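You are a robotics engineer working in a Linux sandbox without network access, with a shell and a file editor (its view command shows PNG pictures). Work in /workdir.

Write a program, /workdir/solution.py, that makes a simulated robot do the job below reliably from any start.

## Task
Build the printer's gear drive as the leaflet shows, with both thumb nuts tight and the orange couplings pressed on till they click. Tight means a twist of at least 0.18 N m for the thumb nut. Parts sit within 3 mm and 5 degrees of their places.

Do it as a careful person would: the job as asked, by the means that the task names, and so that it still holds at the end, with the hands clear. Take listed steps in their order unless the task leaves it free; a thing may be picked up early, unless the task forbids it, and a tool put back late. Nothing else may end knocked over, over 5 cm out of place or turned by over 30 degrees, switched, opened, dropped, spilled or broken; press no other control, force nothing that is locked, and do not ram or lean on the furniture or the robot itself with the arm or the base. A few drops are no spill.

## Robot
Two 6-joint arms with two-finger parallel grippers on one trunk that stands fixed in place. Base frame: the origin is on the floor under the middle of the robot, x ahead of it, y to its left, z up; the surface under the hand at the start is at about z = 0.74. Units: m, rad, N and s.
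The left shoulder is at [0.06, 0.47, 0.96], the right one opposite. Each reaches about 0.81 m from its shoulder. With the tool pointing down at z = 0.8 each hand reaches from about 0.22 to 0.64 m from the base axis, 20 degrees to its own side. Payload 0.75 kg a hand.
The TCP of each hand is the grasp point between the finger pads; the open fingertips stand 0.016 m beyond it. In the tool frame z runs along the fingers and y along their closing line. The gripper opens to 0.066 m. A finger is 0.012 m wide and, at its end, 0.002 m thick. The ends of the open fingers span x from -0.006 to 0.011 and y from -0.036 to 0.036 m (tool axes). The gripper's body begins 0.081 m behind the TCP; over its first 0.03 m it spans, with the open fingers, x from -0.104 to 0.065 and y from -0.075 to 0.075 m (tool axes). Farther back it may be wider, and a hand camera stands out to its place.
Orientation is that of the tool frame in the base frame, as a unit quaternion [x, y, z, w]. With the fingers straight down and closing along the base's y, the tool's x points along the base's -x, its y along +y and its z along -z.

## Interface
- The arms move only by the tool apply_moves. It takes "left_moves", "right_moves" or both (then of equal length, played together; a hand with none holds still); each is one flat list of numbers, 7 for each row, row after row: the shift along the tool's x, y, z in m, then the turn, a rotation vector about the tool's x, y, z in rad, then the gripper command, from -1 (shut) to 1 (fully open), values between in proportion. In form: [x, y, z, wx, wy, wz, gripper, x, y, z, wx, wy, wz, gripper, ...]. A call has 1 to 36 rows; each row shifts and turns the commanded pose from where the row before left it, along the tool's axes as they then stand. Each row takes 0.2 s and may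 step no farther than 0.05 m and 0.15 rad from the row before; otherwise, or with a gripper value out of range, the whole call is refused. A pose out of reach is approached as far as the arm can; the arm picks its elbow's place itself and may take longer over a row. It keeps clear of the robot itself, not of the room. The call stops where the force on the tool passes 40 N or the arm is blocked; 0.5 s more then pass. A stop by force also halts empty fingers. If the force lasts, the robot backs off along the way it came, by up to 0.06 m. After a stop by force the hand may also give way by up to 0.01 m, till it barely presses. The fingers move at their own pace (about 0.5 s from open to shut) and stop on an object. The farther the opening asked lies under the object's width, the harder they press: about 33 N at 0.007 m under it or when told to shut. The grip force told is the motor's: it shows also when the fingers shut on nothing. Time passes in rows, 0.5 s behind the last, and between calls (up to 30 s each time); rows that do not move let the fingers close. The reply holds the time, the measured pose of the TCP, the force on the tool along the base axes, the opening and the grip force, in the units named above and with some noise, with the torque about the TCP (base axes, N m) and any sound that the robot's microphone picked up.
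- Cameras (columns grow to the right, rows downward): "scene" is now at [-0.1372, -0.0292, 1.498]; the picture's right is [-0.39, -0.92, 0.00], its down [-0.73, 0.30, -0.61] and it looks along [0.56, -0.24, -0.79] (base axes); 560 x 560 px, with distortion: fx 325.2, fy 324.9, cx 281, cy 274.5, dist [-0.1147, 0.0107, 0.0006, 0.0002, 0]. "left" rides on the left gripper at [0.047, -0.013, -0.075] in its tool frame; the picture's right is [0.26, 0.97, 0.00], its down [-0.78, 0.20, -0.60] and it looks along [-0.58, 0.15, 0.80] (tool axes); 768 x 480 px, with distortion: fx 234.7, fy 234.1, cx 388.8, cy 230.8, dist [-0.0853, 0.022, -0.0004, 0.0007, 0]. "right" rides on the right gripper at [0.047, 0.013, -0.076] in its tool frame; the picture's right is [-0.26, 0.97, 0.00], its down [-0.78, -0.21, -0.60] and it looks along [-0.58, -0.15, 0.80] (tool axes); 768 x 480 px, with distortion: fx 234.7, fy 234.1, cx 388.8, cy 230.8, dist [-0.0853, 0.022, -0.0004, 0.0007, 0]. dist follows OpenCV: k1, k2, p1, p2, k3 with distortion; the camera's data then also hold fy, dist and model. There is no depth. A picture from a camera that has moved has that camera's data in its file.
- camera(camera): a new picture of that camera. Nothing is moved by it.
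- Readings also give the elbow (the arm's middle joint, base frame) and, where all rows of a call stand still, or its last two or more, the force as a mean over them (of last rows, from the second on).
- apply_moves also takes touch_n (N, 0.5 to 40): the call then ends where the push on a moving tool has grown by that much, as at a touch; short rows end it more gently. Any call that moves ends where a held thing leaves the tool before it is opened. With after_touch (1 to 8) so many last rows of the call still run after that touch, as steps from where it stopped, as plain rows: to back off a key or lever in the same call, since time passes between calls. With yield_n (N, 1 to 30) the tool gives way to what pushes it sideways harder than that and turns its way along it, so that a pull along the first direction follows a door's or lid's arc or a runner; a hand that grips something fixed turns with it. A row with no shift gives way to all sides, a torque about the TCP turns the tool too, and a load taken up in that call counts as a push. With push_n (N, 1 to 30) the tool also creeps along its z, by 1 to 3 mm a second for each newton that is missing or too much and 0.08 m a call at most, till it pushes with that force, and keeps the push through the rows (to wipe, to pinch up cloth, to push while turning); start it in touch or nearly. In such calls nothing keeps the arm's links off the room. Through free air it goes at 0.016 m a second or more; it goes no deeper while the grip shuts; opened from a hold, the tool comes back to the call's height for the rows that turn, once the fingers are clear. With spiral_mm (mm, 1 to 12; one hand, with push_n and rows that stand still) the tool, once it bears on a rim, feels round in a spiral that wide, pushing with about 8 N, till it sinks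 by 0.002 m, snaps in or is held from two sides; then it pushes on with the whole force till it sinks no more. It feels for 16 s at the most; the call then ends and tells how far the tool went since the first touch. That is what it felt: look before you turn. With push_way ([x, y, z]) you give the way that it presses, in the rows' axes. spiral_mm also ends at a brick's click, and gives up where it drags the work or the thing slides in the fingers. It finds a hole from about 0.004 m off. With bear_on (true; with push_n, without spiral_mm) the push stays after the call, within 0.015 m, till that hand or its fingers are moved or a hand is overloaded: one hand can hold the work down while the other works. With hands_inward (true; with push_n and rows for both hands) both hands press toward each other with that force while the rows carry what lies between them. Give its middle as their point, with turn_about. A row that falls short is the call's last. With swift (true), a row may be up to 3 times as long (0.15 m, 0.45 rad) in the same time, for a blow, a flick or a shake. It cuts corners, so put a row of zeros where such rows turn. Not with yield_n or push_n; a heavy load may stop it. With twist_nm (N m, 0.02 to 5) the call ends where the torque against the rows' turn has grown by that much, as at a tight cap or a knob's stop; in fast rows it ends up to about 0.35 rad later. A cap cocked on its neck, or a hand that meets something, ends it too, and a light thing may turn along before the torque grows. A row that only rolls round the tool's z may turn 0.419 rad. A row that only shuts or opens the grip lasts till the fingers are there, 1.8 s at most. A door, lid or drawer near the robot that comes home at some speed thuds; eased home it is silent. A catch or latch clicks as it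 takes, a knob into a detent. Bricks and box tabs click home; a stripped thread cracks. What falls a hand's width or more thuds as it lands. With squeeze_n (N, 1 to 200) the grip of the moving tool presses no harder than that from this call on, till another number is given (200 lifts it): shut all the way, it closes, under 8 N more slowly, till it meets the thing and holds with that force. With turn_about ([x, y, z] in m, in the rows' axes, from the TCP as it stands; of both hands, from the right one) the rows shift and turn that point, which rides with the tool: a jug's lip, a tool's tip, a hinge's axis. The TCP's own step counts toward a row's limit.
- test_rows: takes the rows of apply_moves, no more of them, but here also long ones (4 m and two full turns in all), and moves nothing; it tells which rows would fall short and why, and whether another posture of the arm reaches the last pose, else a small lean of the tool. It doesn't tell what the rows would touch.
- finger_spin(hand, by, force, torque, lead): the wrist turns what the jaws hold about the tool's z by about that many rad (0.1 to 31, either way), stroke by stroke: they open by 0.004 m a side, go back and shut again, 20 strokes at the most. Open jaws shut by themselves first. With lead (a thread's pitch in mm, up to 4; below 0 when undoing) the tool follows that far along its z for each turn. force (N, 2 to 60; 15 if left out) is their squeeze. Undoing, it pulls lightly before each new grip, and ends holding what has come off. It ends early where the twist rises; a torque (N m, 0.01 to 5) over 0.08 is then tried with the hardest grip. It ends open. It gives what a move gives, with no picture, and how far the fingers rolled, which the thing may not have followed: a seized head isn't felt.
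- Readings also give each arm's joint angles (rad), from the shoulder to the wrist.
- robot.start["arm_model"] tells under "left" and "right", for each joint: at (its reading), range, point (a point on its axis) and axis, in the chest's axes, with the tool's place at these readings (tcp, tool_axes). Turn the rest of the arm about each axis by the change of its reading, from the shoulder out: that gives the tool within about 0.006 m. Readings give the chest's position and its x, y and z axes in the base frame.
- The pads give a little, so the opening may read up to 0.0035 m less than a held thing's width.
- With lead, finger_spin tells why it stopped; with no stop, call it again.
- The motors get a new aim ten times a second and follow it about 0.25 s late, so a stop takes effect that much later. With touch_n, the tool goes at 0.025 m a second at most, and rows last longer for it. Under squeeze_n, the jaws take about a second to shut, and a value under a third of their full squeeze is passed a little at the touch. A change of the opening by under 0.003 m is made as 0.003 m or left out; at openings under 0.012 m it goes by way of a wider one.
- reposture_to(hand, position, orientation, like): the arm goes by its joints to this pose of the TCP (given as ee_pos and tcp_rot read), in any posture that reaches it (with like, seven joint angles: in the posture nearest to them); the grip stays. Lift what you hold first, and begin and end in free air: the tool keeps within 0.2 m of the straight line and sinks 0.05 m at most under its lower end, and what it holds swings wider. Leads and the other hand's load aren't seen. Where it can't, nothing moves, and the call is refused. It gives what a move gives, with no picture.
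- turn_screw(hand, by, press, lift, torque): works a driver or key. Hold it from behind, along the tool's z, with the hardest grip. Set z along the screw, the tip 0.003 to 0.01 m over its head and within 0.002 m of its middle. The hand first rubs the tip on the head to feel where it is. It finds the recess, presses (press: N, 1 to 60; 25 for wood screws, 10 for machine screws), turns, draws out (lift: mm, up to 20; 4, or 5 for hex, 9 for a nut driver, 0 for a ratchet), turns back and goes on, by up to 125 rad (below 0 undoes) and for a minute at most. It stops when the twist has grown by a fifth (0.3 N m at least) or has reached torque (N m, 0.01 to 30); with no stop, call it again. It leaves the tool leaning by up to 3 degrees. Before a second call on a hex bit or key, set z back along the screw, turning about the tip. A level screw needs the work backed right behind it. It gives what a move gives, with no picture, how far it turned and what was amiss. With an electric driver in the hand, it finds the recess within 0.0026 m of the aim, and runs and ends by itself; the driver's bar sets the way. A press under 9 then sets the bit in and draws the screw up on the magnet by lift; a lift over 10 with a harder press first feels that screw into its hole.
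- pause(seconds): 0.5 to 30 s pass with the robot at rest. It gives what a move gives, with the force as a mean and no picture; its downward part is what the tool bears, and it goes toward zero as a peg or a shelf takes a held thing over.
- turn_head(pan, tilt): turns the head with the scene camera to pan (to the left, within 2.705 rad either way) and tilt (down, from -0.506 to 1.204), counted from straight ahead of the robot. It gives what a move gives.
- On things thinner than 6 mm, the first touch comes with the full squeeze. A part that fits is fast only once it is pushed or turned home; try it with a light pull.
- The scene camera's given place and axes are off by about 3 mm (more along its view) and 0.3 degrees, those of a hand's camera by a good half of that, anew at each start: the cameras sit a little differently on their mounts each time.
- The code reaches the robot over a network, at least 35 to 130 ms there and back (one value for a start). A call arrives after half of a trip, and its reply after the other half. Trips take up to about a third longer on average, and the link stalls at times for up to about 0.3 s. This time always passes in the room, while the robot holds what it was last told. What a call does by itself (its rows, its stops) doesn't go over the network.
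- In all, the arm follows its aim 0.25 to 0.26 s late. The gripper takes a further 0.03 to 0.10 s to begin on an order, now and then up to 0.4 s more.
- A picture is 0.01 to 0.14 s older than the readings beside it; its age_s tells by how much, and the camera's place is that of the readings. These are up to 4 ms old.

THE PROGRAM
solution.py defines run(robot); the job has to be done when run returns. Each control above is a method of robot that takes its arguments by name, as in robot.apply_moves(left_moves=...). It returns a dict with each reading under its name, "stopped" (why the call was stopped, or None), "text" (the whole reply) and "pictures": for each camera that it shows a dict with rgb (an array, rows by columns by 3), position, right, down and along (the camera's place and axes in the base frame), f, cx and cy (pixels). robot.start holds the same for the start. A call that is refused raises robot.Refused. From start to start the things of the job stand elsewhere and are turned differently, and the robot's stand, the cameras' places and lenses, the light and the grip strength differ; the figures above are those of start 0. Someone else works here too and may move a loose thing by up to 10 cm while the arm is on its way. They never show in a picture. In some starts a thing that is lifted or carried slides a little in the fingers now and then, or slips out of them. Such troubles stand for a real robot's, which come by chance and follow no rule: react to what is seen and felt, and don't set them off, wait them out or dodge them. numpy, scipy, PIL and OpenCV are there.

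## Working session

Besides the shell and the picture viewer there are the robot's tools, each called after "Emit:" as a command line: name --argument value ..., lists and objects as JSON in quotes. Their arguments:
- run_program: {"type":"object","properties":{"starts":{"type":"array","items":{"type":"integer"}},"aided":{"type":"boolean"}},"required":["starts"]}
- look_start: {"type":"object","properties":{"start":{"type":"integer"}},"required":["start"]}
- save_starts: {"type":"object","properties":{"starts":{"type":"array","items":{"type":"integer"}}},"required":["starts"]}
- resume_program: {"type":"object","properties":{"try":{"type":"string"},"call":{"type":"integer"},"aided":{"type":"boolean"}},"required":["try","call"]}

Start 0 reads:
clock: 0.0
left_ee_pos: [0.3447, 0.0733, 0.9727]
left_tcp_rot: [0.002, 1.0, 0.007, -0.004]
left_wrist_force: [0.9, 0.1, 0.5]
left_wrist_torque: [0.01, 0.04, -0.02]
left_width: 0.0659
left_grip_force: 0.1
left_joint angles: [0.949, 0.487, 0.0, 1.168, -0.002, 1.504, 0.944]
left_elbow: [0.1719, 0.313, 1.1969]
right_ee_pos: [0.3648, -0.203, 1.0168]
right_tcp_rot: [-0.002, 1.0, -0.005, -0.005]
right_wrist_force: [0.8, -0.1, 0.5]
right_wrist_torque: [-0.01, -0.01, 0.02]
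right_width: 0.0659
right_grip_force: 0.1
right_joint angles: [0.721, 0.171, 0.0, 1.497, 0.0, 1.491, 0.717]
right_elbow: [0.142, -0.398, 1.246]
chest position: [0.0, -0.0001, 0.9601]
chest axes: [[1.0, 0.0, 0.0], [0.0, 1.0, 0.0], [0.0, 0.0, 1.0]]
head pan, tilt: [-0.396, 0.913]
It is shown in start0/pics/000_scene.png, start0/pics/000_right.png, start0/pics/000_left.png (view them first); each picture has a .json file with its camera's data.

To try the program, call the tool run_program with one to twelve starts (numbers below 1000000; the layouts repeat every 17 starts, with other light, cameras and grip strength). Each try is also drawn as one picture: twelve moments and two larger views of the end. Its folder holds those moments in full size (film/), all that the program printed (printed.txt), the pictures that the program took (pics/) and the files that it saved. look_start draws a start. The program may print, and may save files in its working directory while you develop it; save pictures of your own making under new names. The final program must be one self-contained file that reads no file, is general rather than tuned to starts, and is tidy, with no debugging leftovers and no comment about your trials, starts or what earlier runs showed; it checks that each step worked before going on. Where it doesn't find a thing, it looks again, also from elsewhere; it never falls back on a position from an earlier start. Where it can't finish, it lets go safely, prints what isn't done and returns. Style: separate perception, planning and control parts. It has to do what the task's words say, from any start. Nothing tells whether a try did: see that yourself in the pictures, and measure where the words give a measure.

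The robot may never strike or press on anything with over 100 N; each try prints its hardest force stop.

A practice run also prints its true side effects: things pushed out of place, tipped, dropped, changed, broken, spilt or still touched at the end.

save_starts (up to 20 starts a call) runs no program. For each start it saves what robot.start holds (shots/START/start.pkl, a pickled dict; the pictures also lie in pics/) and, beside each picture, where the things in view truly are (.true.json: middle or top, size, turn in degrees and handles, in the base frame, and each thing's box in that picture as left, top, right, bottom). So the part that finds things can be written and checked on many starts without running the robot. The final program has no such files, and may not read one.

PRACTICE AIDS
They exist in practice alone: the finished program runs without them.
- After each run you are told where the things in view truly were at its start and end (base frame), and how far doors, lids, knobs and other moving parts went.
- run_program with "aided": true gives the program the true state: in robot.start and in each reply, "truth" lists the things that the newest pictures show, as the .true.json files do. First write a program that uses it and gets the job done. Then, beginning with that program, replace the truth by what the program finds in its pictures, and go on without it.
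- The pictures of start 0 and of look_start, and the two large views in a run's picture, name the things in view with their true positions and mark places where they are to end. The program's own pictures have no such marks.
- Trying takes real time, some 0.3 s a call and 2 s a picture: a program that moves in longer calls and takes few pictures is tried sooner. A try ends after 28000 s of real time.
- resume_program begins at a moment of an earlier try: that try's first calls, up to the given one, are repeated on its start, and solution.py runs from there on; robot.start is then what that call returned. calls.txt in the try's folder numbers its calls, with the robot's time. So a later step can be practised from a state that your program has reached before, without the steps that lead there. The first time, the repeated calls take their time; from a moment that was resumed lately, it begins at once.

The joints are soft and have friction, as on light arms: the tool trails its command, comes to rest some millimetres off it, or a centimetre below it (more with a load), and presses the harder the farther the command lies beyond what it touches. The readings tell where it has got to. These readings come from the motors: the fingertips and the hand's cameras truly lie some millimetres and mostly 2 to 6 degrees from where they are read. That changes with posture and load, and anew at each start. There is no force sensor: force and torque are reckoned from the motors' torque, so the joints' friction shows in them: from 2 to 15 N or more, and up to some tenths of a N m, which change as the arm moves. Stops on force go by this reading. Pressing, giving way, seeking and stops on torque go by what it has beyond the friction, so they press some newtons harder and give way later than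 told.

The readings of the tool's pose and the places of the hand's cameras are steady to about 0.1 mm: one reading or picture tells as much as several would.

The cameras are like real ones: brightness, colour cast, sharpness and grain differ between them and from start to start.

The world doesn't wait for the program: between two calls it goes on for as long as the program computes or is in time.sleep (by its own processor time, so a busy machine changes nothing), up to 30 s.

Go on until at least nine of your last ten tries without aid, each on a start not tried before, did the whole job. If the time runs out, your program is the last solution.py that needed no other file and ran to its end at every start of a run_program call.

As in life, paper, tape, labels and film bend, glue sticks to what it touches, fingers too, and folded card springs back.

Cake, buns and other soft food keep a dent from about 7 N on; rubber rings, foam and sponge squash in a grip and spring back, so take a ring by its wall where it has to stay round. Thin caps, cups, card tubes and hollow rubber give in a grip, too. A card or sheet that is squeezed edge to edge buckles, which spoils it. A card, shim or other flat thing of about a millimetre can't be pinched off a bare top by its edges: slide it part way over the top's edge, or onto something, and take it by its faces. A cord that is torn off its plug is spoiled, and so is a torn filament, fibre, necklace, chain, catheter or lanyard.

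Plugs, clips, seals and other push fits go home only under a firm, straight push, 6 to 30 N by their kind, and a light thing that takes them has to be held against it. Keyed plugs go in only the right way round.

```bash
cd /workdir; ls -laR . | head -50; for f in start0/pics/*.json; do echo $f; cat $f; echo; done; nproc; free -g; python3 -c "import cv2, scipy, numpy; print(cv2.__version__, scipy.__version__, numpy.__version__)"; pip list 2>/dev/null
```

```text
.:
total 16
drwxr-xr-x  4 agent agent 4096 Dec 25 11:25 .
drwxr-xr-x 22 root  root  4096 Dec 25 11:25 ..
drwxr-xr-x  2 agent agent 4096 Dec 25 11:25 pics
drwxr-xr-x  3 agent agent 4096 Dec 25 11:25 start0

./pics:
total 8
drwxr-xr-x 2 agent agent 4096 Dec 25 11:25 .
drwxr-xr-x 4 agent agent 4096 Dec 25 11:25 ..

./start0:
total 12
drwxr-xr-x 3 agent agent 4096 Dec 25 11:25 .
drwxr-xr-x 4 agent agent 4096 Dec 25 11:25 ..
drwxr-xr-x 2 agent agent 4096 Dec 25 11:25 pics

./start0/pics:
total 1468
drwxr-xr-x 2 agent agent   4096 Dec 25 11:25 .
drwxr-xr-x 3 agent agent   4096 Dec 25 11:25 ..
-rw-r--r-- 1 agent agent    276 Jan  1  1970 000_left.json
-rw-r--r-- 1 agent agent 541772 Jan  1  1970 000_left.png
-rw-r--r-- 1 agent agent    278 Jan  1  1970 000_right.json
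-rw-r--r-- 1 agent agent 529478 Jan  1  1970 000_right.png
-rw-r--r-- 1 agent agent    278 Jan  1  1970 000_scene.json
-rw-r--r-- 1 agent agent 404265 Jan  1  1970 000_scene.png
start0/pics/000_left.json
{"position": [0.2985, 0.0599, 1.0487], "right": [-0.2511, 0.9678, 0.0157], "down": [0.7811, 0.1931, 0.5938], "along": [0.5717, 0.1614, -0.8044], "f": 234.7, "cx": 388.8, "cy": 230.8, "fy": 234.1, "dist": [-0.0853, 0.022, -0.0004, 0.0007, 0], "model": "radial", "age_s": 0.034}
start0/pics/000_right.json
{"position": [0.3186, -0.1903, 1.0927], "right": [0.2539, 0.9671, -0.0136], "down": [0.7822, -0.1972, 0.5909], "along": [0.5688, -0.1606, -0.8067], "f": 234.7, "cx": 388.8, "cy": 230.8, "fy": 234.1, "dist": [-0.0853, 0.022, -0.0004, 0.0007, 0], "model": "radial", "age_s": 0.05}
start0/pics/000_scene.json
{"position": [-0.1372, -0.0292, 1.498], "right": [-0.3852, -0.9228, 0.0], "down": [-0.7302, 0.3048, -0.6115], "along": [0.5643, -0.2355, -0.7913], "f": 325.2, "cx": 281.0, "cy": 274.5, "fy": 324.9, "dist": [-0.1147, 0.0107, 0.0006, 0.0002, 0], "model": "radial", "age_s": 0.051}
2
               total        used        free      shared  buff/cache   available
Mem:               3           0           3           0           0           3
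Swap:              0           0           0
4.12.0 1.16.1 2.3.5
```

View /workdir/start0/pics/000_scene.png

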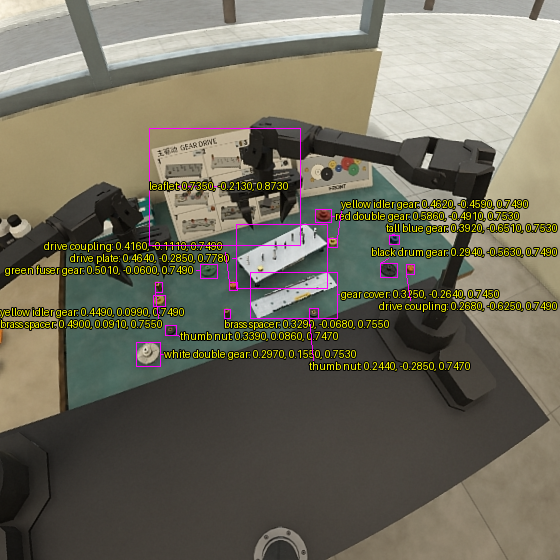

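View /workdir/start0/pics/000_right.png

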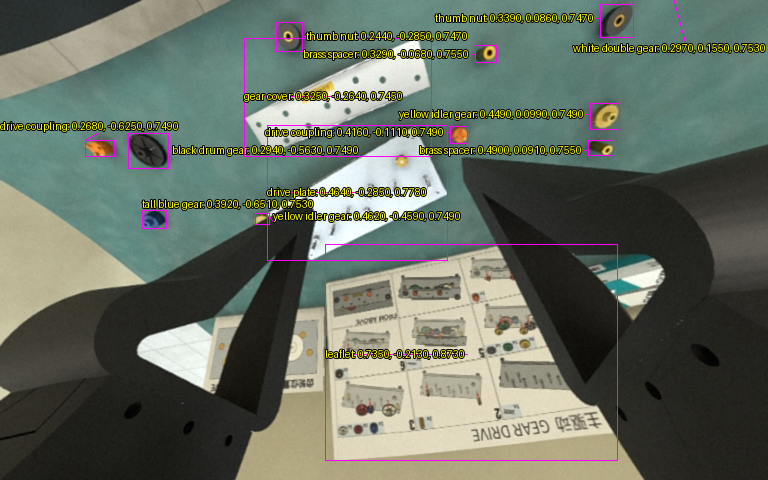

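View /workdir/start0/pics/000_left.png

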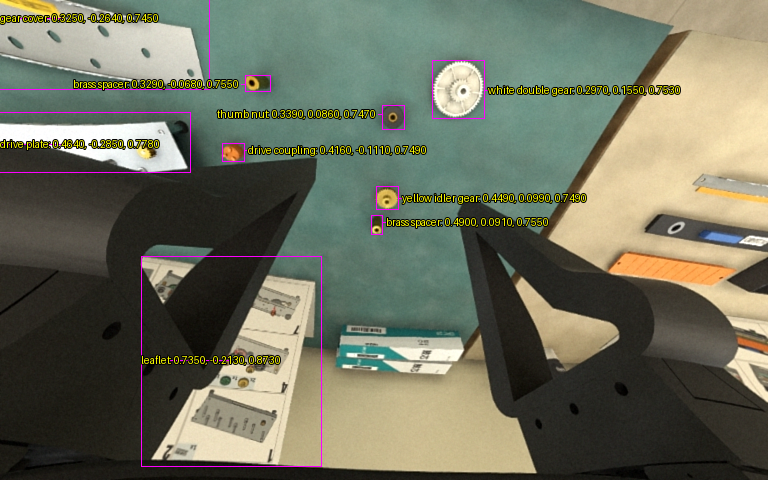

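Emit:
save_starts --starts '[0,1,2,3,4,5,6,7,8,9,10,11,12,13,14,15,16]'

```text
shots/0: start.pkl, pics/000_scene.true.json, pics/000_right.true.json, pics/000_left.true.json
shots/1: start.pkl, pics/000_scene.true.json, pics/000_right.true.json, pics/000_left.true.json
shots/2: start.pkl, pics/000_scene.true.json, pics/000_right.true.json, pics/000_left.true.json
shots/3: start.pkl, pics/000_scene.true.json, pics/000_right.true.json, pics/000_left.true.json
shots/4: start.pkl, pics/000_scene.true.json, pics/000_right.true.json, pics/000_left.true.json
shots/5: start.pkl, pics/000_scene.true.json, pics/000_right.true.json, pics/000_left.true.json
shots/6: start.pkl, pics/000_scene.true.json, pics/000_right.true.json, pics/000_left.true.json
shots/7: start.pkl, pics/000_scene.true.json, pics/000_right.true.json, pics/000_left.true.json
shots/8: start.pkl, pics/000_scene.true.json, pics/000_right.true.json, pics/000_left.true.json
shots/9: start.pkl, pics/000_scene.true.json, pics/000_right.true.json, pics/000_left.true.json
shots/10: start.pkl, pics/000_scene.true.json, pics/000_right.true.json, pics/000_left.true.json
shots/11: start.pkl, pics/000_scene.true.json, pics/000_right.true.json, pics/000_left.true.json
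shots/12: start.pkl, pics/000_scene.true.json, pics/000_right.true.json, pics/000_left.true.json
shots/13: start.pkl, pics/000_scene.true.json, pics/000_right.true.json, pics/000_left.true.json
shots/14: start.pkl, pics/000_scene.true.json, pics/000_right.true.json, pics/000_left.true.json
shots/15: start.pkl, pics/000_scene.true.json, pics/000_right.true.json, pics/000_left.true.json
shots/16: start.pkl, pics/000_scene.true.json, pics/000_right.true.json, pics/000_left.true.json
```

```bash
cd /workdir; ls -la shots/0 shots/0/pics; cat shots/0/pics/000_scene.true.json; echo; python3 -c "
import pickle,pprint
d=pickle.load(open('shots/0/start.pkl','rb'))
for k,v in d.items():
    if k=='pictures':
        for c,p in v.items():
            print(c,{a:(b if a!='rgb' else b.shape) for a,b in p.items()})
    else:
        print(k); pprint.pprint(v)
"
```

```text
shots/0:
total 3096
drwxr-xr-x  3 agent agent    4096 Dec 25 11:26 .
drwxr-xr-x 19 agent agent    4096 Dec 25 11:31 ..
drwxr-xr-x  2 agent agent    4096 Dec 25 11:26 pics
-rw-r--r--  1 agent agent 3157710 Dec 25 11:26 start.pkl

shots/0/pics:
total 1476
drwxr-xr-x 2 agent agent   4096 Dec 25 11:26 .
drwxr-xr-x 3 agent agent   4096 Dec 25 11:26 ..
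-rw-r--r-- 1 agent agent    276 Jan  1  1970 000_left.json
-rw-r--r-- 1 agent agent 556626 Jan  1  1970 000_left.png
-rw-r--r-- 1 agent agent   2600 Jan  1  1970 000_left.true.json
-rw-r--r-- 1 agent agent    278 Jan  1  1970 000_right.json
-rw-r--r-- 1 agent agent 524446 Jan  1  1970 000_right.png
-rw-r--r-- 1 agent agent   2740 Jan  1  1970 000_right.true.json
-rw-r--r-- 1 agent agent    278 Jan  1  1970 000_scene.json
-rw-r--r-- 1 agent agent 391204 Jan  1  1970 000_scene.png
-rw-r--r-- 1 agent agent   2807 Jan  1  1970 000_scene.true.json
{"time_s": 0.0, "things": [{"name": "drive plate", "centre": [0.464, -0.285, 0.778], "size": [0.26, 0.11, 0.076], "yaw": -78.0, "tilt": 0, "foot_top_z": [0.74, 0.816], "box": [236, 224, 327, 288]}, {"name": "white double gear", "centre": [0.297, 0.155, 0.753], "size": [0.055, 0.055, 0.027], "yaw": -144.0, "tilt": 0, "foot_top_z": [0.74, 0.767], "box": [136, 342, 160, 366]}, {"name": "black drum gear", "centre": [0.294, -0.563, 0.749], "size": [0.047, 0.047, 0.018], "yaw": 156.0, "tilt": 0, "foot_top_z": [0.74, 0.758], "box": [380, 263, 397, 277]}, {"name": "yellow idler gear", "centre": [0.449, 0.099, 0.749], "size": [0.029, 0.029, 0.018], "yaw": 86.0, "tilt": 0, "foot_top_z": [0.74, 0.758], "box": [153, 295, 165, 306]}, {"name": "tall blue gear", "centre": [0.392, -0.651, 0.753], "size": [0.025, 0.025, 0.027], "yaw": 91.0, "tilt": 0, "foot_top_z": [0.74, 0.767], "box": [389, 235, 399, 244]}, {"name": "red double gear", "centre": [0.586, -0.491, 0.753], "size": [0.051, 0.051, 0.027], "yaw": 102.0, "tilt": 0, "foot_top_z": [0.74, 0.767], "box": [315, 209, 331, 222]}, {"name": "green fuser gear", "centre": [0.501, -0.06, 0.749], "size": [0.043, 0.043, 0.018], "yaw": -156.0, "tilt": 0, "foot_top_z": [0.74, 0.758], "box": [200, 264, 217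, 278]}, {"name": "yellow idler gear", "centre": [0.462, -0.459, 0.749], "size": [0.029, 0.029, 0.018], "yaw": 85.0, "tilt": 0, "foot_top_z": [0.74, 0.758], "box": [328, 238, 337, 247]}, {"name": "gear cover", "centre": [0.325, -0.264, 0.745], "size": [0.252, 0.056, 0.011], "yaw": -87.0, "tilt": 0, "foot_top_z": [0.74, 0.751], "box": [250, 272, 337, 318]}, {"name": "brass spacer", "centre": [0.49, 0.091, 0.755], "size": [0.014, 0.014, 0.03], "yaw": 125.0, "tilt": 0, "foot_top_z": [0.74, 0.77], "box": [155, 282, 162, 292]}, {"name": "brass spacer", "centre": [0.329, -0.068, 0.755], "size": [0.014, 0.014, 0.03], "yaw": 129.0, "tilt": 0, "foot_top_z": [0.74, 0.77], "box": [224, 309, 230, 318]}, {"name": "thumb nut", "centre": [0.339, 0.086, 0.747], "size": [0.026, 0.026, 0.014], "yaw": -6.0, "tilt": 0, "foot_top_z": [0.74, 0.754], "box": [165, 325, 176, 335]}, {"name": "drive coupling", "centre": [0.416, -0.111, 0.749], "size": [0.02, 0.02, 0.019], "yaw": 46.0, "tilt": 0, "foot_top_z": [0.74, 0.759], "box": [229, 282, 237, 290]}, {"name": "thumb nut", "centre": [0.244, -0.285, 0.747], "size": [0.026, 0.026, 0.014], "yaw": 0.0, "tilt": 0, "foot_top_z": [0.74, 0.754], "box": [309, 308, 318, 318]}, {"name": "drive coupling", "centre": [0.268, -0.625, 0.749], "size": [0.02, 0.02, 0.019], "yaw": -152.0, "tilt": 0, "foot_top_z": [0.74, 0.759], "box": [406, 264, 414, 274]}, {"name": "leaflet", "centre": [0.735, -0.213, 0.873], "size": [0.42, 0.193, 0.265], "yaw": -91.0, "tilt": 0, "foot_top_z": [0.74, 1.005], "box": [149, 128, 300, 245]}]}
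stopped
None
text
('clock: 0.0\n'
 'left_ee_pos: [0.3447, 0.0733, 0.9727]\n'
 'left_tcp_rot: [0.002, 1.0, 0.007, -0.004]\n'
 'left_wrist_force: [0.9, 0.1, 0.5]\n'
 'left_wrist_torque: [0.01, 0.04, -0.02]\n'
 'left_width: 0.0659\n'
 'left_grip_force: 0.1\n'
 'left_joint angles: [0.949, 0.487, 0.0, 1.168, -0.002, 1.504, 0.944]\n'
 'left_elbow: [0.1719, 0.313, 1.1969]\n'
 'right_ee_pos: [0.3648, -0.203, 1.0168]\n'
 'right_tcp_rot: [-0.002, 1.0, -0.005, -0.005]\n'
 'right_wrist_force: [0.8, -0.1, 0.5]\n'
 'right_wrist_torque: [-0.01, -0.01, 0.02]\n'
 'right_width: 0.0659\n'
 'right_grip_force: 0.1\n'
 'right_joint angles: [0.721, 0.171, 0.0, 1.497, 0.0, 1.491, 0.717]\n'
 'right_elbow: [0.142, -0.398, 1.246]\n'
 'chest position: [0.0, -0.0001, 0.9601]\n'
 'chest axes: [[1.0, 0.0, 0.0], [0.0, 1.0, 0.0], [0.0, 0.0, 1.0]]\n'
 'head pan, tilt: [-0.396, 0.913]')
clock
0.0
left_ee_pos
[0.3447, 0.0733, 0.9727]
left_tcp_rot
[0.002, 1.0, 0.007, -0.004]
left_wrist_force
[0.9, 0.1, 0.5]
left_wrist_torque
[0.01, 0.04, -0.02]
left_width
0.0659
left_grip_force
0.1
left_joint angles
[0.949, 0.487, 0.0, 1.168, -0.002, 1.504, 0.944]
left_elbow
[0.1719, 0.313, 1.1969]
right_ee_pos
[0.3648, -0.203, 1.0168]
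right_tcp_rot
[-0.002, 1.0, -0.005, -0.005]
right_wrist_force
[0.8, -0.1, 0.5]
right_wrist_torque
[-0.01, -0.01, 0.02]
right_width
0.0659
right_grip_force
0.1
right_joint angles
[0.721, 0.171, 0.0, 1.497, 0.0, 1.491, 0.717]
right_elbow
[0.142, -0.398, 1.246]
chest position
[0.0, -0.0001, 0.9601]
chest axes
[[1.0, 0.0, 0.0], [0.0, 1.0, 0.0], [0.0, 0.0, 1.0]]
head pan, tilt
[-0.396, 0.913]
scene {'position': array([-0.1372, -0.0292,  1.498 ]), 'right': array([-0.3852, -0.9228,  0.    ]), 'down': array([-0.7302,  0.3048, -0.6115]), 'along': array([ 0.5643, -0.2355, -0.7913]), 'f': 325.2, 'cx': 281.0, 'cy': 274.5, 'fy': 324.9, 'dist': array([-0.1147,  0.0107,  0.0006,  0.0002,  0.    ]), 'model': 'radial', 'age_s': 0.051, 'rgb': (560, 560, 3)}
right {'position': array([ 0.3186, -0.1903,  1.0927]), 'right': array([ 0.2539,  0.9671, -0.0136]), 'down': array([ 0.7822, -0.1972,  0.5909]), 'along': array([ 0.5688, -0.1606, -0.8067]), 'f': 234.7, 'cx': 388.8, 'cy': 230.8, 'fy': 234.1, 'dist': array([-0.0853,  0.022 , -0.0004,  0.0007,  0.    ]), 'model': 'radial', 'age_s': 0.05, 'rgb': (480, 768, 3)}
left {'position': array([0.2985, 0.0599, 1.0487]), 'right': array([-0.2511,  0.9678,  0.0157]), 'down': array([0.7811, 0.1931, 0.5938]), 'along': array([ 0.5717,  0.1614, -0.8044]), 'f': 234.7, 'cx': 388.8, 'cy': 230.8, 'fy': 234.1, 'dist': array([-0.0853,  0.022 , -0.0004,  0.0007,  0.    ]), 'model': 'radial', 'age_s': 0.034, 'rgb': (480, 768, 3)}
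arm_model
{'left': {'at': [0.94894, 0.48625, 0.0, 1.16763, -0.0014, 1.50482, 0.94405],
          'axis': [[0.0, 0.0, -1.0],
                   [0.8128, 0.5826, 0.0],
                   [0.0, 0.0, 0.0],
                   [0.8128, 0.5826, 0.0],
                   [-0.5806, 0.81, 0.083],
                   [0.8128, 0.5825, 0.0013],
                   [0.009, -0.0148, 0.9999]],
          'point': [[0.06, 0.47, -0.0481],
                    [0.06, 0.47, 0.0],
                    [0.06, 0.47, 0.0],
                    [0.1723, 0.3133, 0.2374],
                    [0.2885, 0.1513, 0.2208],
                    [0.3465, 0.0703, 0.2125],
                    [0.3456, 0.0718, 0.1078]],
          'range': [[-3.05433, 3.05433],
                    [-1.81514, 1.22173],
                    [0.0, 0.0],
                    [0.03491, 3.10669],
                    [-3.05433, 3.05433],
                    [-1.8326, 2.19911],
                    [-3.05433, 3.05433]],
          'slides': [False, False, False, False, False, False, False],
          'tcp': [0.3448, 0.0732, 0.0128],
          'tool_axes': [[-1.0, 0.0041, 0.0082],
                        [0.0042, 0.9999, 0.0148],
                        [-0.0082, 0.0148, -0.9999]]},
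 'right': {'at': [0.7203, 0.17034, 0.0, 1.49697, -0.00035, 1.49051, 0.71663],
           'axis': [[0.0, 0.0, 1.0],
                    [-0.6596, 0.7516, 0.0],
                    [0.0, 0.0, 0.0],
                    [-0.6596, 0.7516, 0.0],
                    [0.7481, 0.6565, -0.0964],
                    [-0.6596, 0.7516, -0.0004],
                    [-0.012, -0.011, -0.9999]],
           'point': [[0.06, -0.47, -0.048],
                     [0.06, -0.47, 0.0],
                     [0.06, -0.47, 0.0],
                     [0.1424, -0.3977, 0.2856],
                     [0.292, -0.2664, 0.2663],
                     [0.3668, -0.2008, 0.2566],
                     [0.3655, -0.2019, 0.1519]],
           'range': [[-3.05433, 3.05433],
                     [-1.81514, 1.22173],
                     [0.0, 0.0],
                     [0.03491, 3.10669],
                     [-3.05433, 3.05433],
                     [-1.8326, 2.19911],
                     [-3.05433, 3.05433]],
           'slides': [False, False, False, False, False, False, False],
           'tcp': [0.3645, -0.203, 0.0569],
           'tool_axes': [[-0.9999, -0.0028, 0.0112],
                         [-0.0029, 0.9999, -0.011],
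                         [-0.0112, -0.011, -0.9999]]}}
```

```bash
cd /workdir; mkdir -p w; python3 -c "
import cv2,numpy as np
ims=[cv2.imread(f'shots/{i}/pics/000_scene.png') for i in range(17)]
ims+= [np.zeros_like(ims[0])]
for k in range(3):
    s=ims[k*6:k*6+6]
    cv2.imwrite(f'w/m{k}.png',np.vstack([np.hstack(s[:3]),np.hstack(s[3:])]))
im=cv2.imread('shots/0/pics/000_right.png')
c=im[240:470,190:630]
c=cv2.rotate(c,cv2.ROTATE_180)
cv2.imwrite('w/leaf.png',cv2.resize(c,None,fx=3.5,fy=3.5,interpolation=cv2.INTER_CUBIC))
"; python3 - <<'E'
import json,pickle
for i in range(17):
    t={}
    d=pickle.load(open(f'/workdir/shots/{i}/start.pkl','rb'))
    print(i,d['left_ee_pos'],d['right_ee_pos'],d['chest position'],d['head pan, tilt'], d['pictures']['scene']['position'],d['pictures']['scene']['f'],d['pictures']['right']['f'])
    seen=set()
    for c in ['scene','left','right']:
        for x in json.load(open(f'/workdir/shots/{i}/pics/000_{c}.true.json'))['things']:
            k=(x['name'],tuple(x['centre']))
            if k not in seen:
                seen.add(k); print('    ',c,x['name'],x['centre'],x['size'],x['yaw'],x['tilt'])
E
```

```text
0 [0.3447, 0.0733, 0.9727] [0.3648, -0.203, 1.0168] [0.0, -0.0001, 0.9601] [-0.396, 0.913] [-0.1372 -0.0292  1.498 ] 325.2 234.7
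     scene drive plate [0.464, -0.285, 0.778] [0.26, 0.11, 0.076] -78.0 0
     scene white double gear [0.297, 0.155, 0.753] [0.055, 0.055, 0.027] -144.0 0
     scene black drum gear [0.294, -0.563, 0.749] [0.047, 0.047, 0.018] 156.0 0
     scene yellow idler gear [0.449, 0.099, 0.749] [0.029, 0.029, 0.018] 86.0 0
     scene tall blue gear [0.392, -0.651, 0.753] [0.025, 0.025, 0.027] 91.0 0
     scene red double gear [0.586, -0.491, 0.753] [0.051, 0.051, 0.027] 102.0 0
     scene green fuser gear [0.501, -0.06, 0.749] [0.043, 0.043, 0.018] -156.0 0
     scene yellow idler gear [0.462, -0.459, 0.749] [0.029, 0.029, 0.018] 85.0 0
     scene gear cover [0.325, -0.264, 0.745] [0.252, 0.056, 0.011] -87.0 0
     scene brass spacer [0.49, 0.091, 0.755] [0.014, 0.014, 0.03] 125.0 0
     scene brass spacer [0.329, -0.068, 0.755] [0.014, 0.014, 0.03] 129.0 0
     scene thumb nut [0.339, 0.086, 0.747] [0.026, 0.026, 0.014] -6.0 0
     scene drive coupling [0.416, -0.111, 0.749] [0.02, 0.02, 0.019] 46.0 0
     scene thumb nut [0.244, -0.285, 0.747] [0.026, 0.026, 0.014] 0.0 0
     scene drive coupling [0.268, -0.625, 0.749] [0.02, 0.02, 0.019] -152.0 0
     scene leaflet [0.735, -0.213, 0.873] [0.42, 0.193, 0.265] -91.0 0
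1 [0.3428, 0.0833, 1.031] [0.3, -0.1859, 1.083] [-0.0002, -0.0, 0.9601] [-0.246, 1.035] [-0.1416 -0.0164  1.4904] 300.6 234.7
     scene drive plate [0.533, -0.224, 0.778] [0.26, 0.11, 0.076] -98.0 0
     scene white double gear [0.42, 0.209, 0.753] [0.055, 0.055, 0.027] 122.0 0
     scene black drum gear [0.382, -0.663, 0.749] [0.047, 0.047, 0.018] -95.0 0
     scene yellow idler gear [0.511, 0.008, 0.749] [0.029, 0.029, 0.018] -135.0 0
     scene tall blue gear [0.383, -0.543, 0.753] [0.025, 0.025, 0.027] 52.0 0
     scene red double gear [0.561, -0.509, 0.753] [0.051, 0.051, 0.027] -56.0 0
     scene green fuser gear [0.304, 0.1, 0.749] [0.043, 0.043, 0.018] 116.0 0
     scene yellow idler gear [0.569, -0.412, 0.749] [0.029, 0.029, 0.018] -71.0 0
     scene gear cover [0.399, -0.227, 0.745] [0.252, 0.056, 0.011] -83.0 0
     scene brass spacer [0.46, -0.023, 0.755] [0.014, 0.014, 0.03] -30.0 0
     scene brass spacer [0.523, -0.569, 0.755] [0.014, 0.014, 0.03] 36.0 0
     scene thumb nut [0.315, -0.113, 0.747] [0.026, 0.026, 0.014] -171.0 0
     scene drive coupling [0.537, -0.056, 0.749] [0.02, 0.02, 0.019] 117.0 0
     scene thumb nut [0.292, -0.51, 0.747] [0.026, 0.026, 0.014] -22.0 0
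     scene drive coupling [0.344, -0.485, 0.749] [0.02, 0.02, 0.019] -129.0 0Traceback (most recent call last):
  File "<stdin>", line 5, in <module>
KeyError: 'head pan, tilt'
```

View /workdir/w/m0.png

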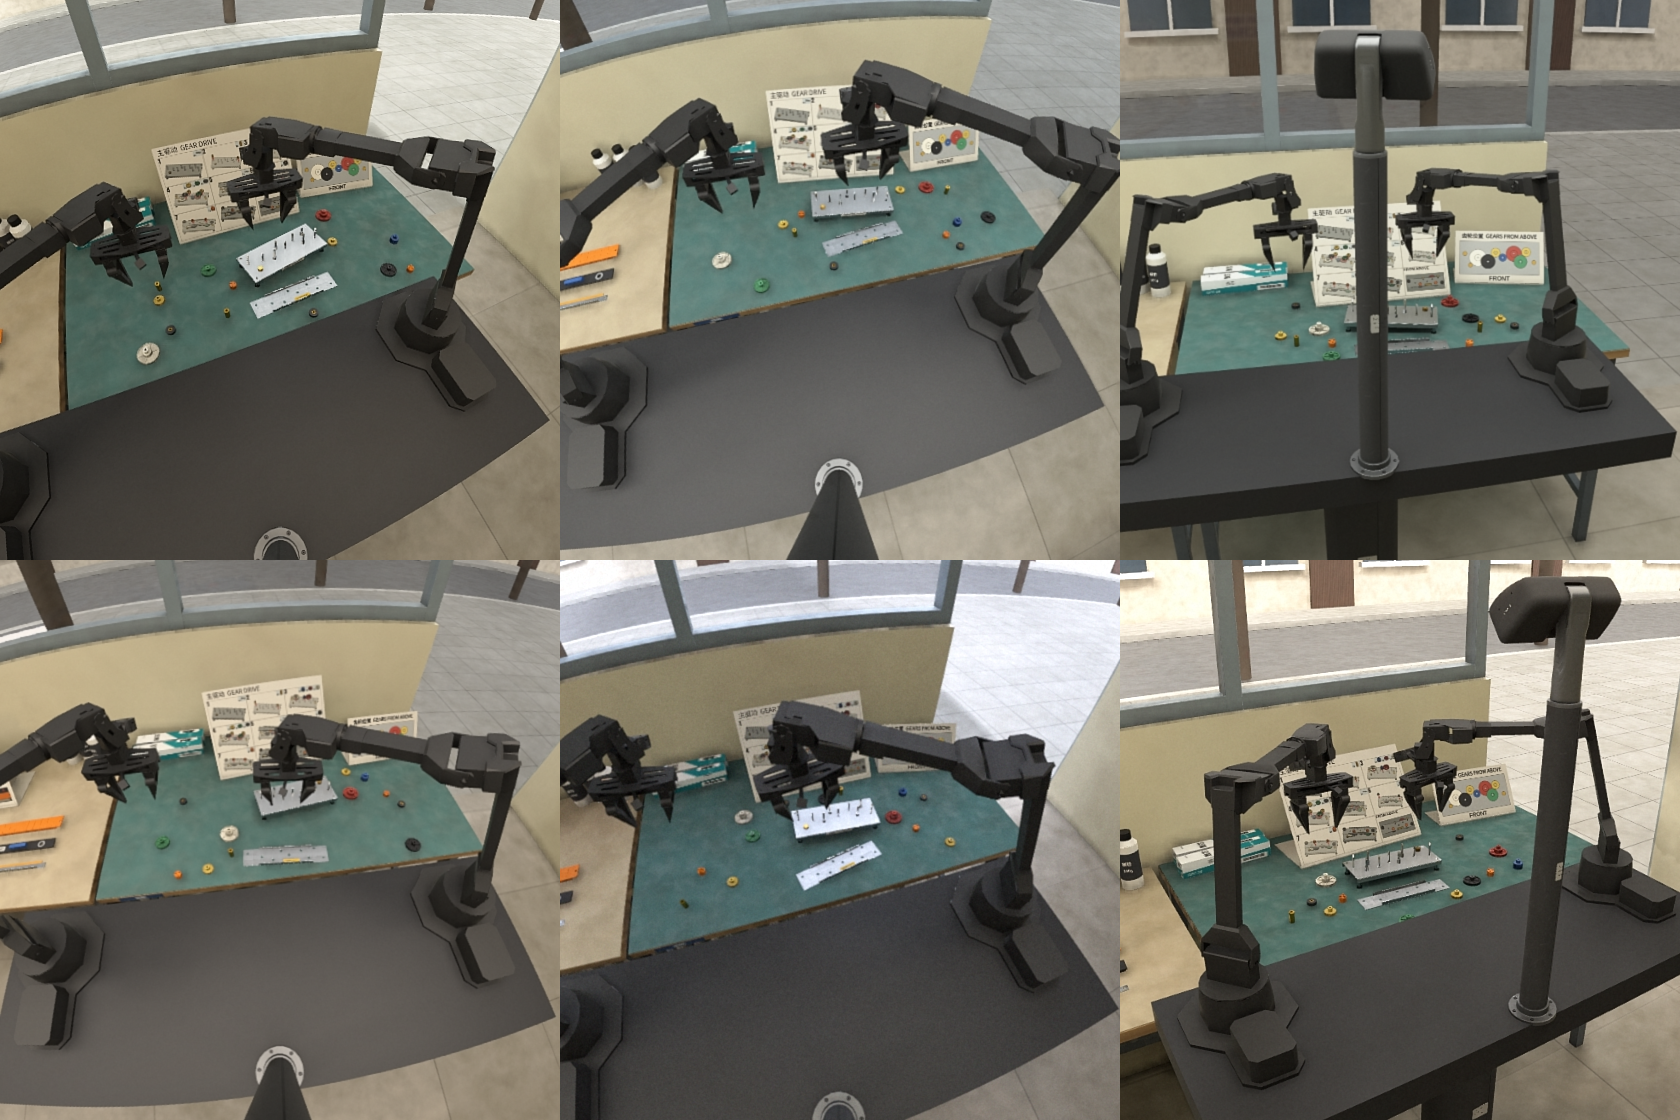

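View /workdir/w/leaf.png

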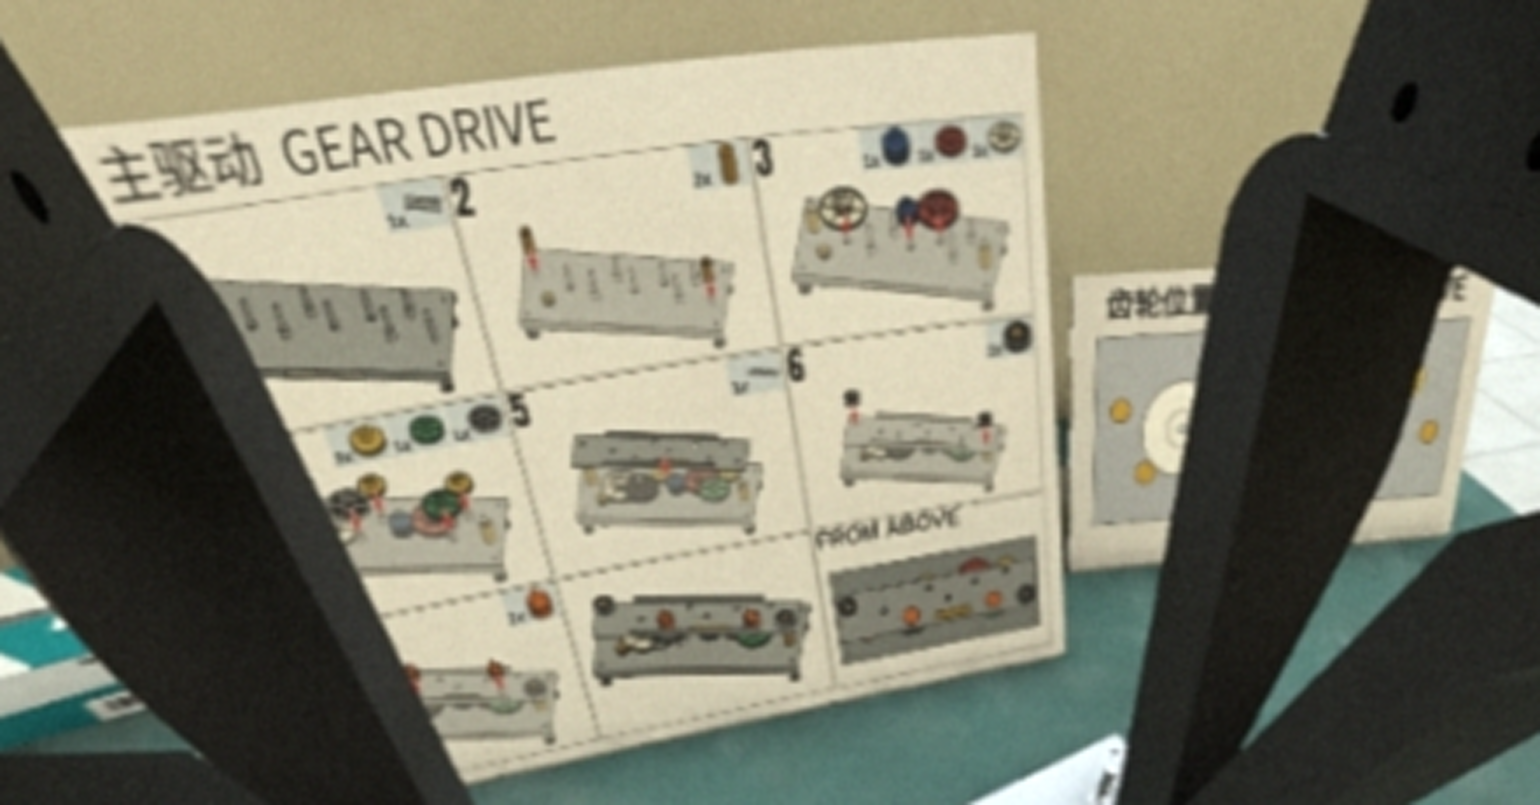

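```bash
cd /workdir; python3 - <<'E'
import json,pickle
for i in range(17):
    t={}
    d=pickle.load(open(f'/workdir/shots/{i}/start.pkl','rb'))
    print(i,d['left_ee_pos'],d['right_ee_pos'],d['chest position'],d.get('head pan, tilt'), d['pictures']['scene']['position'],d['pictures']['scene']['f'],d['pictures']['right']['f'],d['pictures']['right']['rgb'].shape,d['pictures']['scene']['rgb'].shape, list(d['pictures']))
    seen=set(); out=[]
    for c in ['scene','left','right']:
        for x in json.load(open(f'/workdir/shots/{i}/pics/000_{c}.true.json'))['things']:
            k=(x['name'],tuple(x['centre']))
            if k not in seen:
                seen.add(k); out.append(f"{x['name'][:9]} {x['centre'][0]:.2f},{x['centre'][1]:.2f}"+(f" z{x['centre'][2]} y{x['yaw']} {x['size']}" if x['name'] in('drive plate','gear cover','leaflet') else '')+(f" TILT{x['tilt']}" if x['tilt'] else ''))
    print('    ','; '.join(sorted(out)))
E
```

```text
0 [0.3447, 0.0733, 0.9727] [0.3648, -0.203, 1.0168] [0.0, -0.0001, 0.9601] [-0.396, 0.913] [-0.1372 -0.0292  1.498 ] 325.2 234.7 (480, 768, 3) (560, 560, 3) ['scene', 'right', 'left']
     black dru 0.29,-0.56; brass spa 0.33,-0.07; brass spa 0.49,0.09; drive cou 0.27,-0.62; drive cou 0.42,-0.11; drive pla 0.46,-0.28 z0.778 y-78.0 [0.26, 0.11, 0.076]; gear cove 0.33,-0.26 z0.745 y-87.0 [0.252, 0.056, 0.011]; green fus 0.50,-0.06; leaflet 0.73,-0.21 z0.873 y-91.0 [0.42, 0.193, 0.265]; red doubl 0.59,-0.49; tall blue 0.39,-0.65; thumb nut 0.24,-0.28; thumb nut 0.34,0.09; white dou 0.30,0.15; yellow id 0.45,0.10; yellow id 0.46,-0.46
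1 [0.3428, 0.0833, 1.031] [0.3, -0.1859, 1.083] [-0.0002, -0.0, 0.9601] [-0.246, 1.035] [-0.1416 -0.0164  1.4904] 300.6 234.7 (480, 768, 3) (560, 560, 3) ['scene', 'right', 'left']
     black dru 0.38,-0.66; brass spa 0.46,-0.02; brass spa 0.52,-0.57; drive cou 0.34,-0.48; drive cou 0.54,-0.06; drive pla 0.53,-0.22 z0.778 y-98.0 [0.26, 0.11, 0.076]; gear cove 0.40,-0.23 z0.745 y-83.0 [0.252, 0.056, 0.011]; green fus 0.30,0.10; red doubl 0.56,-0.51; tall blue 0.38,-0.54; thumb nut 0.29,-0.51; thumb nut 0.32,-0.11; white dou 0.42,0.21; yellow id 0.51,0.01; yellow id 0.57,-0.41
2 [0.3345, 0.1124, 1.0175] [0.4095, -0.2411, 0.9971] [-0.0002, 0.0001, 0.96] None [-1.1955  0.1584  1.637 ] 677.1 234.7 (480, 768, 3) (560, 560, 3) ['scene', 'right', 'left']
     black dru 0.49,-0.40; brass spa 0.41,-0.41; brass spa 0.43,0.10; drive cou 0.34,-0.35; drive cou 0.41,0.01; drive pla 0.50,-0.17 z0.778 y76.0 [0.26, 0.11, 0.076]; gear cove 0.37,-0.17 z0.745 y-95.0 [0.252, 0.056, 0.011]; green fus 0.35,0.02; leaflet 0.76,-0.18 z0.873 y-89.0 [0.42, 0.193, 0.265]; red doubl 0.61,-0.37; tall blue 0.28,-0.16; thumb nut 0.41,-0.51; thumb nut 0.67,0.09; white dou 0.50,0.04; yellow id 0.47,-0.48; yellow id 0.48,0.15
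3 [0.3396, 0.2435, 1.0353] [0.3367, -0.1023, 0.973] [-0.0, -0.0, 0.9601] [-0.141, 0.955] [-0.1353 -0.0102  1.496 ] 295.2 234.7 (480, 768, 3) (560, 560, 3) ['scene', 'right', 'left']
     black dru 0.29,-0.49; brass spa 0.34,0.07; brass spa 0.62,-0.25; drive cou 0.29,0.23; drive cou 0.51,-0.48; drive pla 0.52,-0.15 z0.778 y99.0 [0.26, 0.11, 0.076]; gear cove 0.31,-0.09 z0.745 y-95.0 [0.252, 0.056, 0.011]; green fus 0.41,0.28; red doubl 0.53,-0.35; tall blue 0.59,-0.43; thumb nut 0.45,-0.51; thumb nut 0.57,0.23; white dou 0.41,0.07; yellow id 0.30,0.14; yellow id 0.63,-0.37
4 [0.3592, 0.2132, 1.0573] [0.2731, -0.0909, 1.0738] [0.0, -0.0001, 0.96] [-0.3, 0.887] [-0.1342 -0.0226  1.501 ] 315.4 234.7 (480, 768, 3) (560, 560, 3) ['scene', 'right', 'left']
     black dru 0.61,-0.20; brass spa 0.34,0.26; brass spa 0.62,-0.26; drive cou 0.40,-0.44; drive cou 0.43,0.22; drive pla 0.50,-0.20 z0.778 y-94.0 [0.26, 0.11, 0.076]; gear cove 0.35,-0.17 z0.745 y-78.0 [0.252, 0.056, 0.011]; green fus 0.52,0.06; red doubl 0.47,-0.39; tall blue 0.56,-0.47; thumb nut 0.52,-0.53; thumb nut 0.63,-0.07; white dou 0.61,0.07; yellow id 0.32,-0.52; yellow id 0.38,0.13
5 [0.314, 0.1623, 1.0508] [0.329, -0.1266, 1.0154] [-0.0, -0.0001, 0.96] None [-0.9242  0.7262  1.6451] 677.1 234.7 (480, 768, 3) (560, 560, 3) ['scene', 'right', 'left']
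     black dru 0.38,-0.31; brass spa 0.36,-0.54; brass spa 0.45,0.20; drive cou 0.38,-0.38; drive cou 0.47,0.05; drive pla 0.55,-0.15 z0.778 y85.0 [0.26, 0.11, 0.076]; gear cove 0.42,-0.11 z0.745 y-94.0 [0.252, 0.056, 0.011]; green fus 0.29,-0.05; red doubl 0.48,-0.48; tall blue 0.38,-0.47; thumb nut 0.49,0.13; thumb nut 0.62,-0.44; white dou 0.58,0.04; yellow id 0.34,-0.22; yellow id 0.43,0.10
6 [0.3353, 0.1072, 0.9734] [0.3137, -0.1624, 1.0651] [0.0001, 0.0002, 0.9601] [-0.201, 0.935] [-0.1349 -0.0146  1.4975] 360.8 234.7 (480, 768, 3) (560, 560, 3) ['scene', 'right', 'left']
     black dru 0.39,-0.34; brass spa 0.40,-0.27; brass spa 0.50,0.03; drive cou 0.26,-0.39; drive cou 0.52,0.21; drive pla 0.52,-0.28 z0.778 y96.0 [0.26, 0.11, 0.076]; gear cove 0.28,-0.12 z0.745 y-94.0 [0.252, 0.056, 0.011]; green fus 0.34,0.05; red doubl 0.36,-0.52; tall blue 0.47,-0.01; thumb nut 0.27,-0.32; thumb nut 0.55,-0.11; white dou 0.42,0.18; yellow id 0.38,0.26; yellow id 0.41,-0.04
7 [0.261, 0.1243, 1.0908] [0.2753, -0.0829, 1.0577] [0.0, -0.0001, 0.9598] None [-1.4722  0.5509  1.7791] 677.1 234.7 (480, 768, 3) (560, 560, 3) ['scene', 'right', 'left']
     black dru 0.59,-0.45; brass spa 0.29,0.26; brass spa 0.38,-0.24; drive cou 0.33,0.22; drive cou 0.49,-0.54; drive pla 0.53,-0.16 z0.778 y92.0 [0.26, 0.11, 0.076]; gear cove 0.32,-0.02 z0.745 y-76.0 [0.252, 0.056, 0.011]; green fus 0.53,0.02; red doubl 0.50,-0.41; tall blue 0.37,-0.29; thumb nut 0.50,0.25; thumb nut 0.62,-0.16; white dou 0.46,0.15; yellow id 0.30,-0.30; yellow id 0.42,0.06
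8 [0.2768, 0.0825, 1.0661] [0.3166, -0.1553, 1.0593] [-0.0, 0.0001, 0.96] [-0.12, 0.808] [-0.1273 -0.0096  1.5072] 319.7 234.7 (480, 768, 3) (560, 560, 3) ['scene', 'right', 'left']
     black dru 0.63,-0.44; brass spa 0.43,-0.42; brass spa 0.49,-0.03; drive cou 0.41,0.10; drive cou 0.51,-0.62; drive pla 0.49,-0.22 z0.778 y-100.0 [0.26, 0.11, 0.076]; gear cove 0.33,-0.15 z0.745 y-93.0 [0.252, 0.056, 0.011]; green fus 0.42,0.03; red doubl 0.59,-0.59; tall blue 0.55,-0.47; thumb nut 0.31,0.09; thumb nut 0.47,-0.53; white dou 0.55,0.12; yellow id 0.53,0.19; yellow id 0.56,-0.40
9 [0.3777, 0.2298, 1.0525] [0.2749, -0.0878, 1.0602] [-0.0001, -0.0002, 0.9599] [-0.197, 1.061] [-0.1425 -0.0129  1.4887] 335.9 234.7 (480, 768, 3) (560, 560, 3) ['scene', 'right', 'left']
     black dru 0.28,-0.47; brass spa 0.31,-0.39; brass spa 0.33,0.04; drive cou 0.33,0.31; drive cou 0.41,-0.45; drive pla 0.41,-0.10 z0.778 y-87.0 [0.26, 0.11, 0.076]; gear cove 0.24,-0.15 z0.745 y-83.0 [0.252, 0.056, 0.011]; green fus 0.41,0.12; red doubl 0.26,-0.33; tall blue 0.51,-0.09; thumb nut 0.19,0.05; thumb nut 0.38,-0.30; white dou 0.31,0.21; yellow id 0.43,-0.34; yellow id 0.51,0.04
10 [0.3288, 0.1291, 0.9942] [0.308, -0.1737, 1.0653] [-0.0, 0.0, 0.96] [-0.332, 0.932] [-0.1372 -0.024   1.4976] 314.4 234.7 (480, 768, 3) (560, 560, 3) ['scene', 'right', 'left']
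     black dru 0.45,-0.44; brass spa 0.39,-0.56; brass spa 0.51,-0.05; drive cou 0.29,-0.48; drive cou 0.54,-0.01; drive pla 0.56,-0.22 z0.778 y-101.0 [0.26, 0.11, 0.076]; gear cove 0.38,-0.22 z0.745 y96.0 [0.252, 0.056, 0.011]; green fus 0.34,-0.03; red doubl 0.57,-0.49; tall blue 0.31,-0.56; thumb nut 0.32,-0.39; thumb nut 0.42,0.09; white dou 0.48,0.01; yellow id 0.33,0.13; yellow id 0.60,-0.58
11 [0.2851, 0.0428, 1.0387] [0.4532, -0.3169, 1.0188] [-0.0, 0.0, 0.9601] [-0.403, 0.969] [-0.1412 -0.028   1.4949] 352.1 234.7 (480, 768, 3) (560, 560, 3) ['scene', 'right', 'left']
     black dru 0.41,-0.62; brass spa 0.48,0.10; brass spa 0.60,-0.36; drive cou 0.30,-0.41; drive cou 0.63,-0.07; drive pla 0.50,-0.18 z0.778 y-90.0 [0.26, 0.11, 0.076]; gear cove 0.33,-0.11 z0.745 y-77.0 [0.252, 0.056, 0.011]; green fus 0.60,-0.23; leaflet 0.79,-0.16 z0.873 y-94.0 [0.42, 0.193, 0.265]; red doubl 0.50,-0.43; tall blue 0.39,-0.36; thumb nut 0.47,0.04; thumb nut 0.53,-0.51; white dou 0.32,0.10; yellow id 0.45,-0.01; yellow id 0.52,-0.35
12 [0.3824, 0.2325, 1.0439] [0.3467, -0.0614, 0.9719] [0.0, 0.0001, 0.96] None [-1.2638  0.2426  1.6407] 677.1 234.7 (480, 768, 3) (560, 560, 3) ['scene', 'right', 'left']
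     black dru 0.54,-0.35; brass spa 0.43,-0.35; brass spa 0.49,0.07; drive cou 0.34,-0.37; drive cou 0.43,0.12; drive pla 0.50,-0.11 z0.778 y-92.0 [0.26, 0.11, 0.076]; gear cove 0.34,-0.12 z0.745 y-82.0 [0.252, 0.056, 0.011]; green fus 0.36,0.11; leaflet 0.77,-0.15 z0.873 y-86.0 [0.42, 0.193, 0.265]; red doubl 0.46,-0.29; tall blue 0.62,-0.30; thumb nut 0.41,-0.55; thumb nut 0.60,0.04; white dou 0.61,0.16; yellow id 0.35,0.22; yellow id 0.44,-0.45
13 [0.2734, 0.0949, 1.0761] [0.3515, -0.2247, 0.9958] [0.0002, -0.0001, 0.9601] None [-1.04    0.2193  1.9591] 677.1 234.7 (480, 768, 3) (560, 560, 3) ['scene', 'right', 'left']
     black dru 0.39,-0.59; brass spa 0.32,-0.32; brass spa 0.35,0.19; drive cou 0.36,0.04; drive cou 0.47,-0.59; drive pla 0.50,-0.27 z0.778 y90.0 [0.26, 0.11, 0.076]; gear cove 0.26,-0.20 z0.745 y-85.0 [0.252, 0.056, 0.011]; green fus 0.38,-0.12; leaflet 0.73,-0.20 z0.873 y-88.0 [0.42, 0.193, 0.265]; red doubl 0.28,-0.39; tall blue 0.38,-0.31; thumb nut 0.38,-0.25; thumb nut 0.47,-0.54; white dou 0.30,0.10; yellow id 0.41,0.19; yellow id 0.51,-0.48
14 [0.2789, 0.0735, 1.0519] [0.3139, -0.1625, 1.0938] [0.0, 0.0003, 0.9598] None [-0.8876  0.7025  1.7508] 677.1 234.7 (480, 768, 3) (560, 560, 3) ['scene', 'right', 'left']
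     black dru 0.46,-0.48; brass spa 0.50,0.01; brass spa 0.62,-0.17; drive cou 0.27,0.06; drive cou 0.41,-0.57; drive pla 0.50,-0.21 z0.778 y-95.0 [0.26, 0.11, 0.076]; gear cove 0.36,-0.21 z0.745 y83.0 [0.252, 0.056, 0.011]; green fus 0.32,0.13; red doubl 0.47,-0.39; tall blue 0.55,-0.43; thumb nut 0.41,0.09; thumb nut 0.58,-0.38; white dou 0.50,0.17; yellow id 0.57,0.04; yellow id 0.61,-0.46
15 [0.3433, 0.2383, 1.057] [0.3446, -0.0691, 0.9933] [-0.0001, 0.0, 0.9599] [-0.182, 0.792] [-0.1274 -0.0145  1.5084] 331.3 234.7 (480, 768, 3) (560, 560, 3) ['scene', 'right', 'left']
     black dru 0.38,-0.41; brass spa 0.36,0.30; brass spa 0.58,-0.42; drive cou 0.40,0.17; drive cou 0.53,-0.31; drive pla 0.50,-0.13 z0.778 y-90.0 [0.26, 0.11, 0.076]; gear cove 0.34,-0.14 z0.745 y-80.0 [0.252, 0.056, 0.011]; green fus 0.61,-0.08; red doubl 0.32,-0.54; tall blue 0.30,-0.34; thumb nut 0.55,0.08; thumb nut 0.56,-0.50; white dou 0.37,0.08; yellow id 0.44,-0.29; yellow id 0.49,0.19
16 [0.2751, 0.0874, 1.0561] [0.3671, -0.1983, 1.0358] [0.0, -0.0, 0.9601] [-0.272, 0.857] [-0.1321 -0.0211  1.5034] 321.8 234.7 (480, 768, 3) (560, 560, 3) ['scene', 'right', 'left']
     black dru 0.60,-0.48; brass spa 0.53,-0.39; brass spa 0.54,0.04; drive cou 0.29,0.22; drive cou 0.33,-0.36; drive pla 0.52,-0.23 z0.778 y-61.0 [0.26, 0.11, 0.076]; gear cove 0.33,-0.17 z0.745 y-80.0 [0.252, 0.056, 0.011]; green fus 0.54,-0.01; red doubl 0.53,-0.45; tall blue 0.53,-0.57; thumb nut 0.40,0.03; thumb nut 0.42,-0.47; white dou 0.44,0.14; yellow id 0.44,-0.61; yellow id 0.47,-0.01
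```

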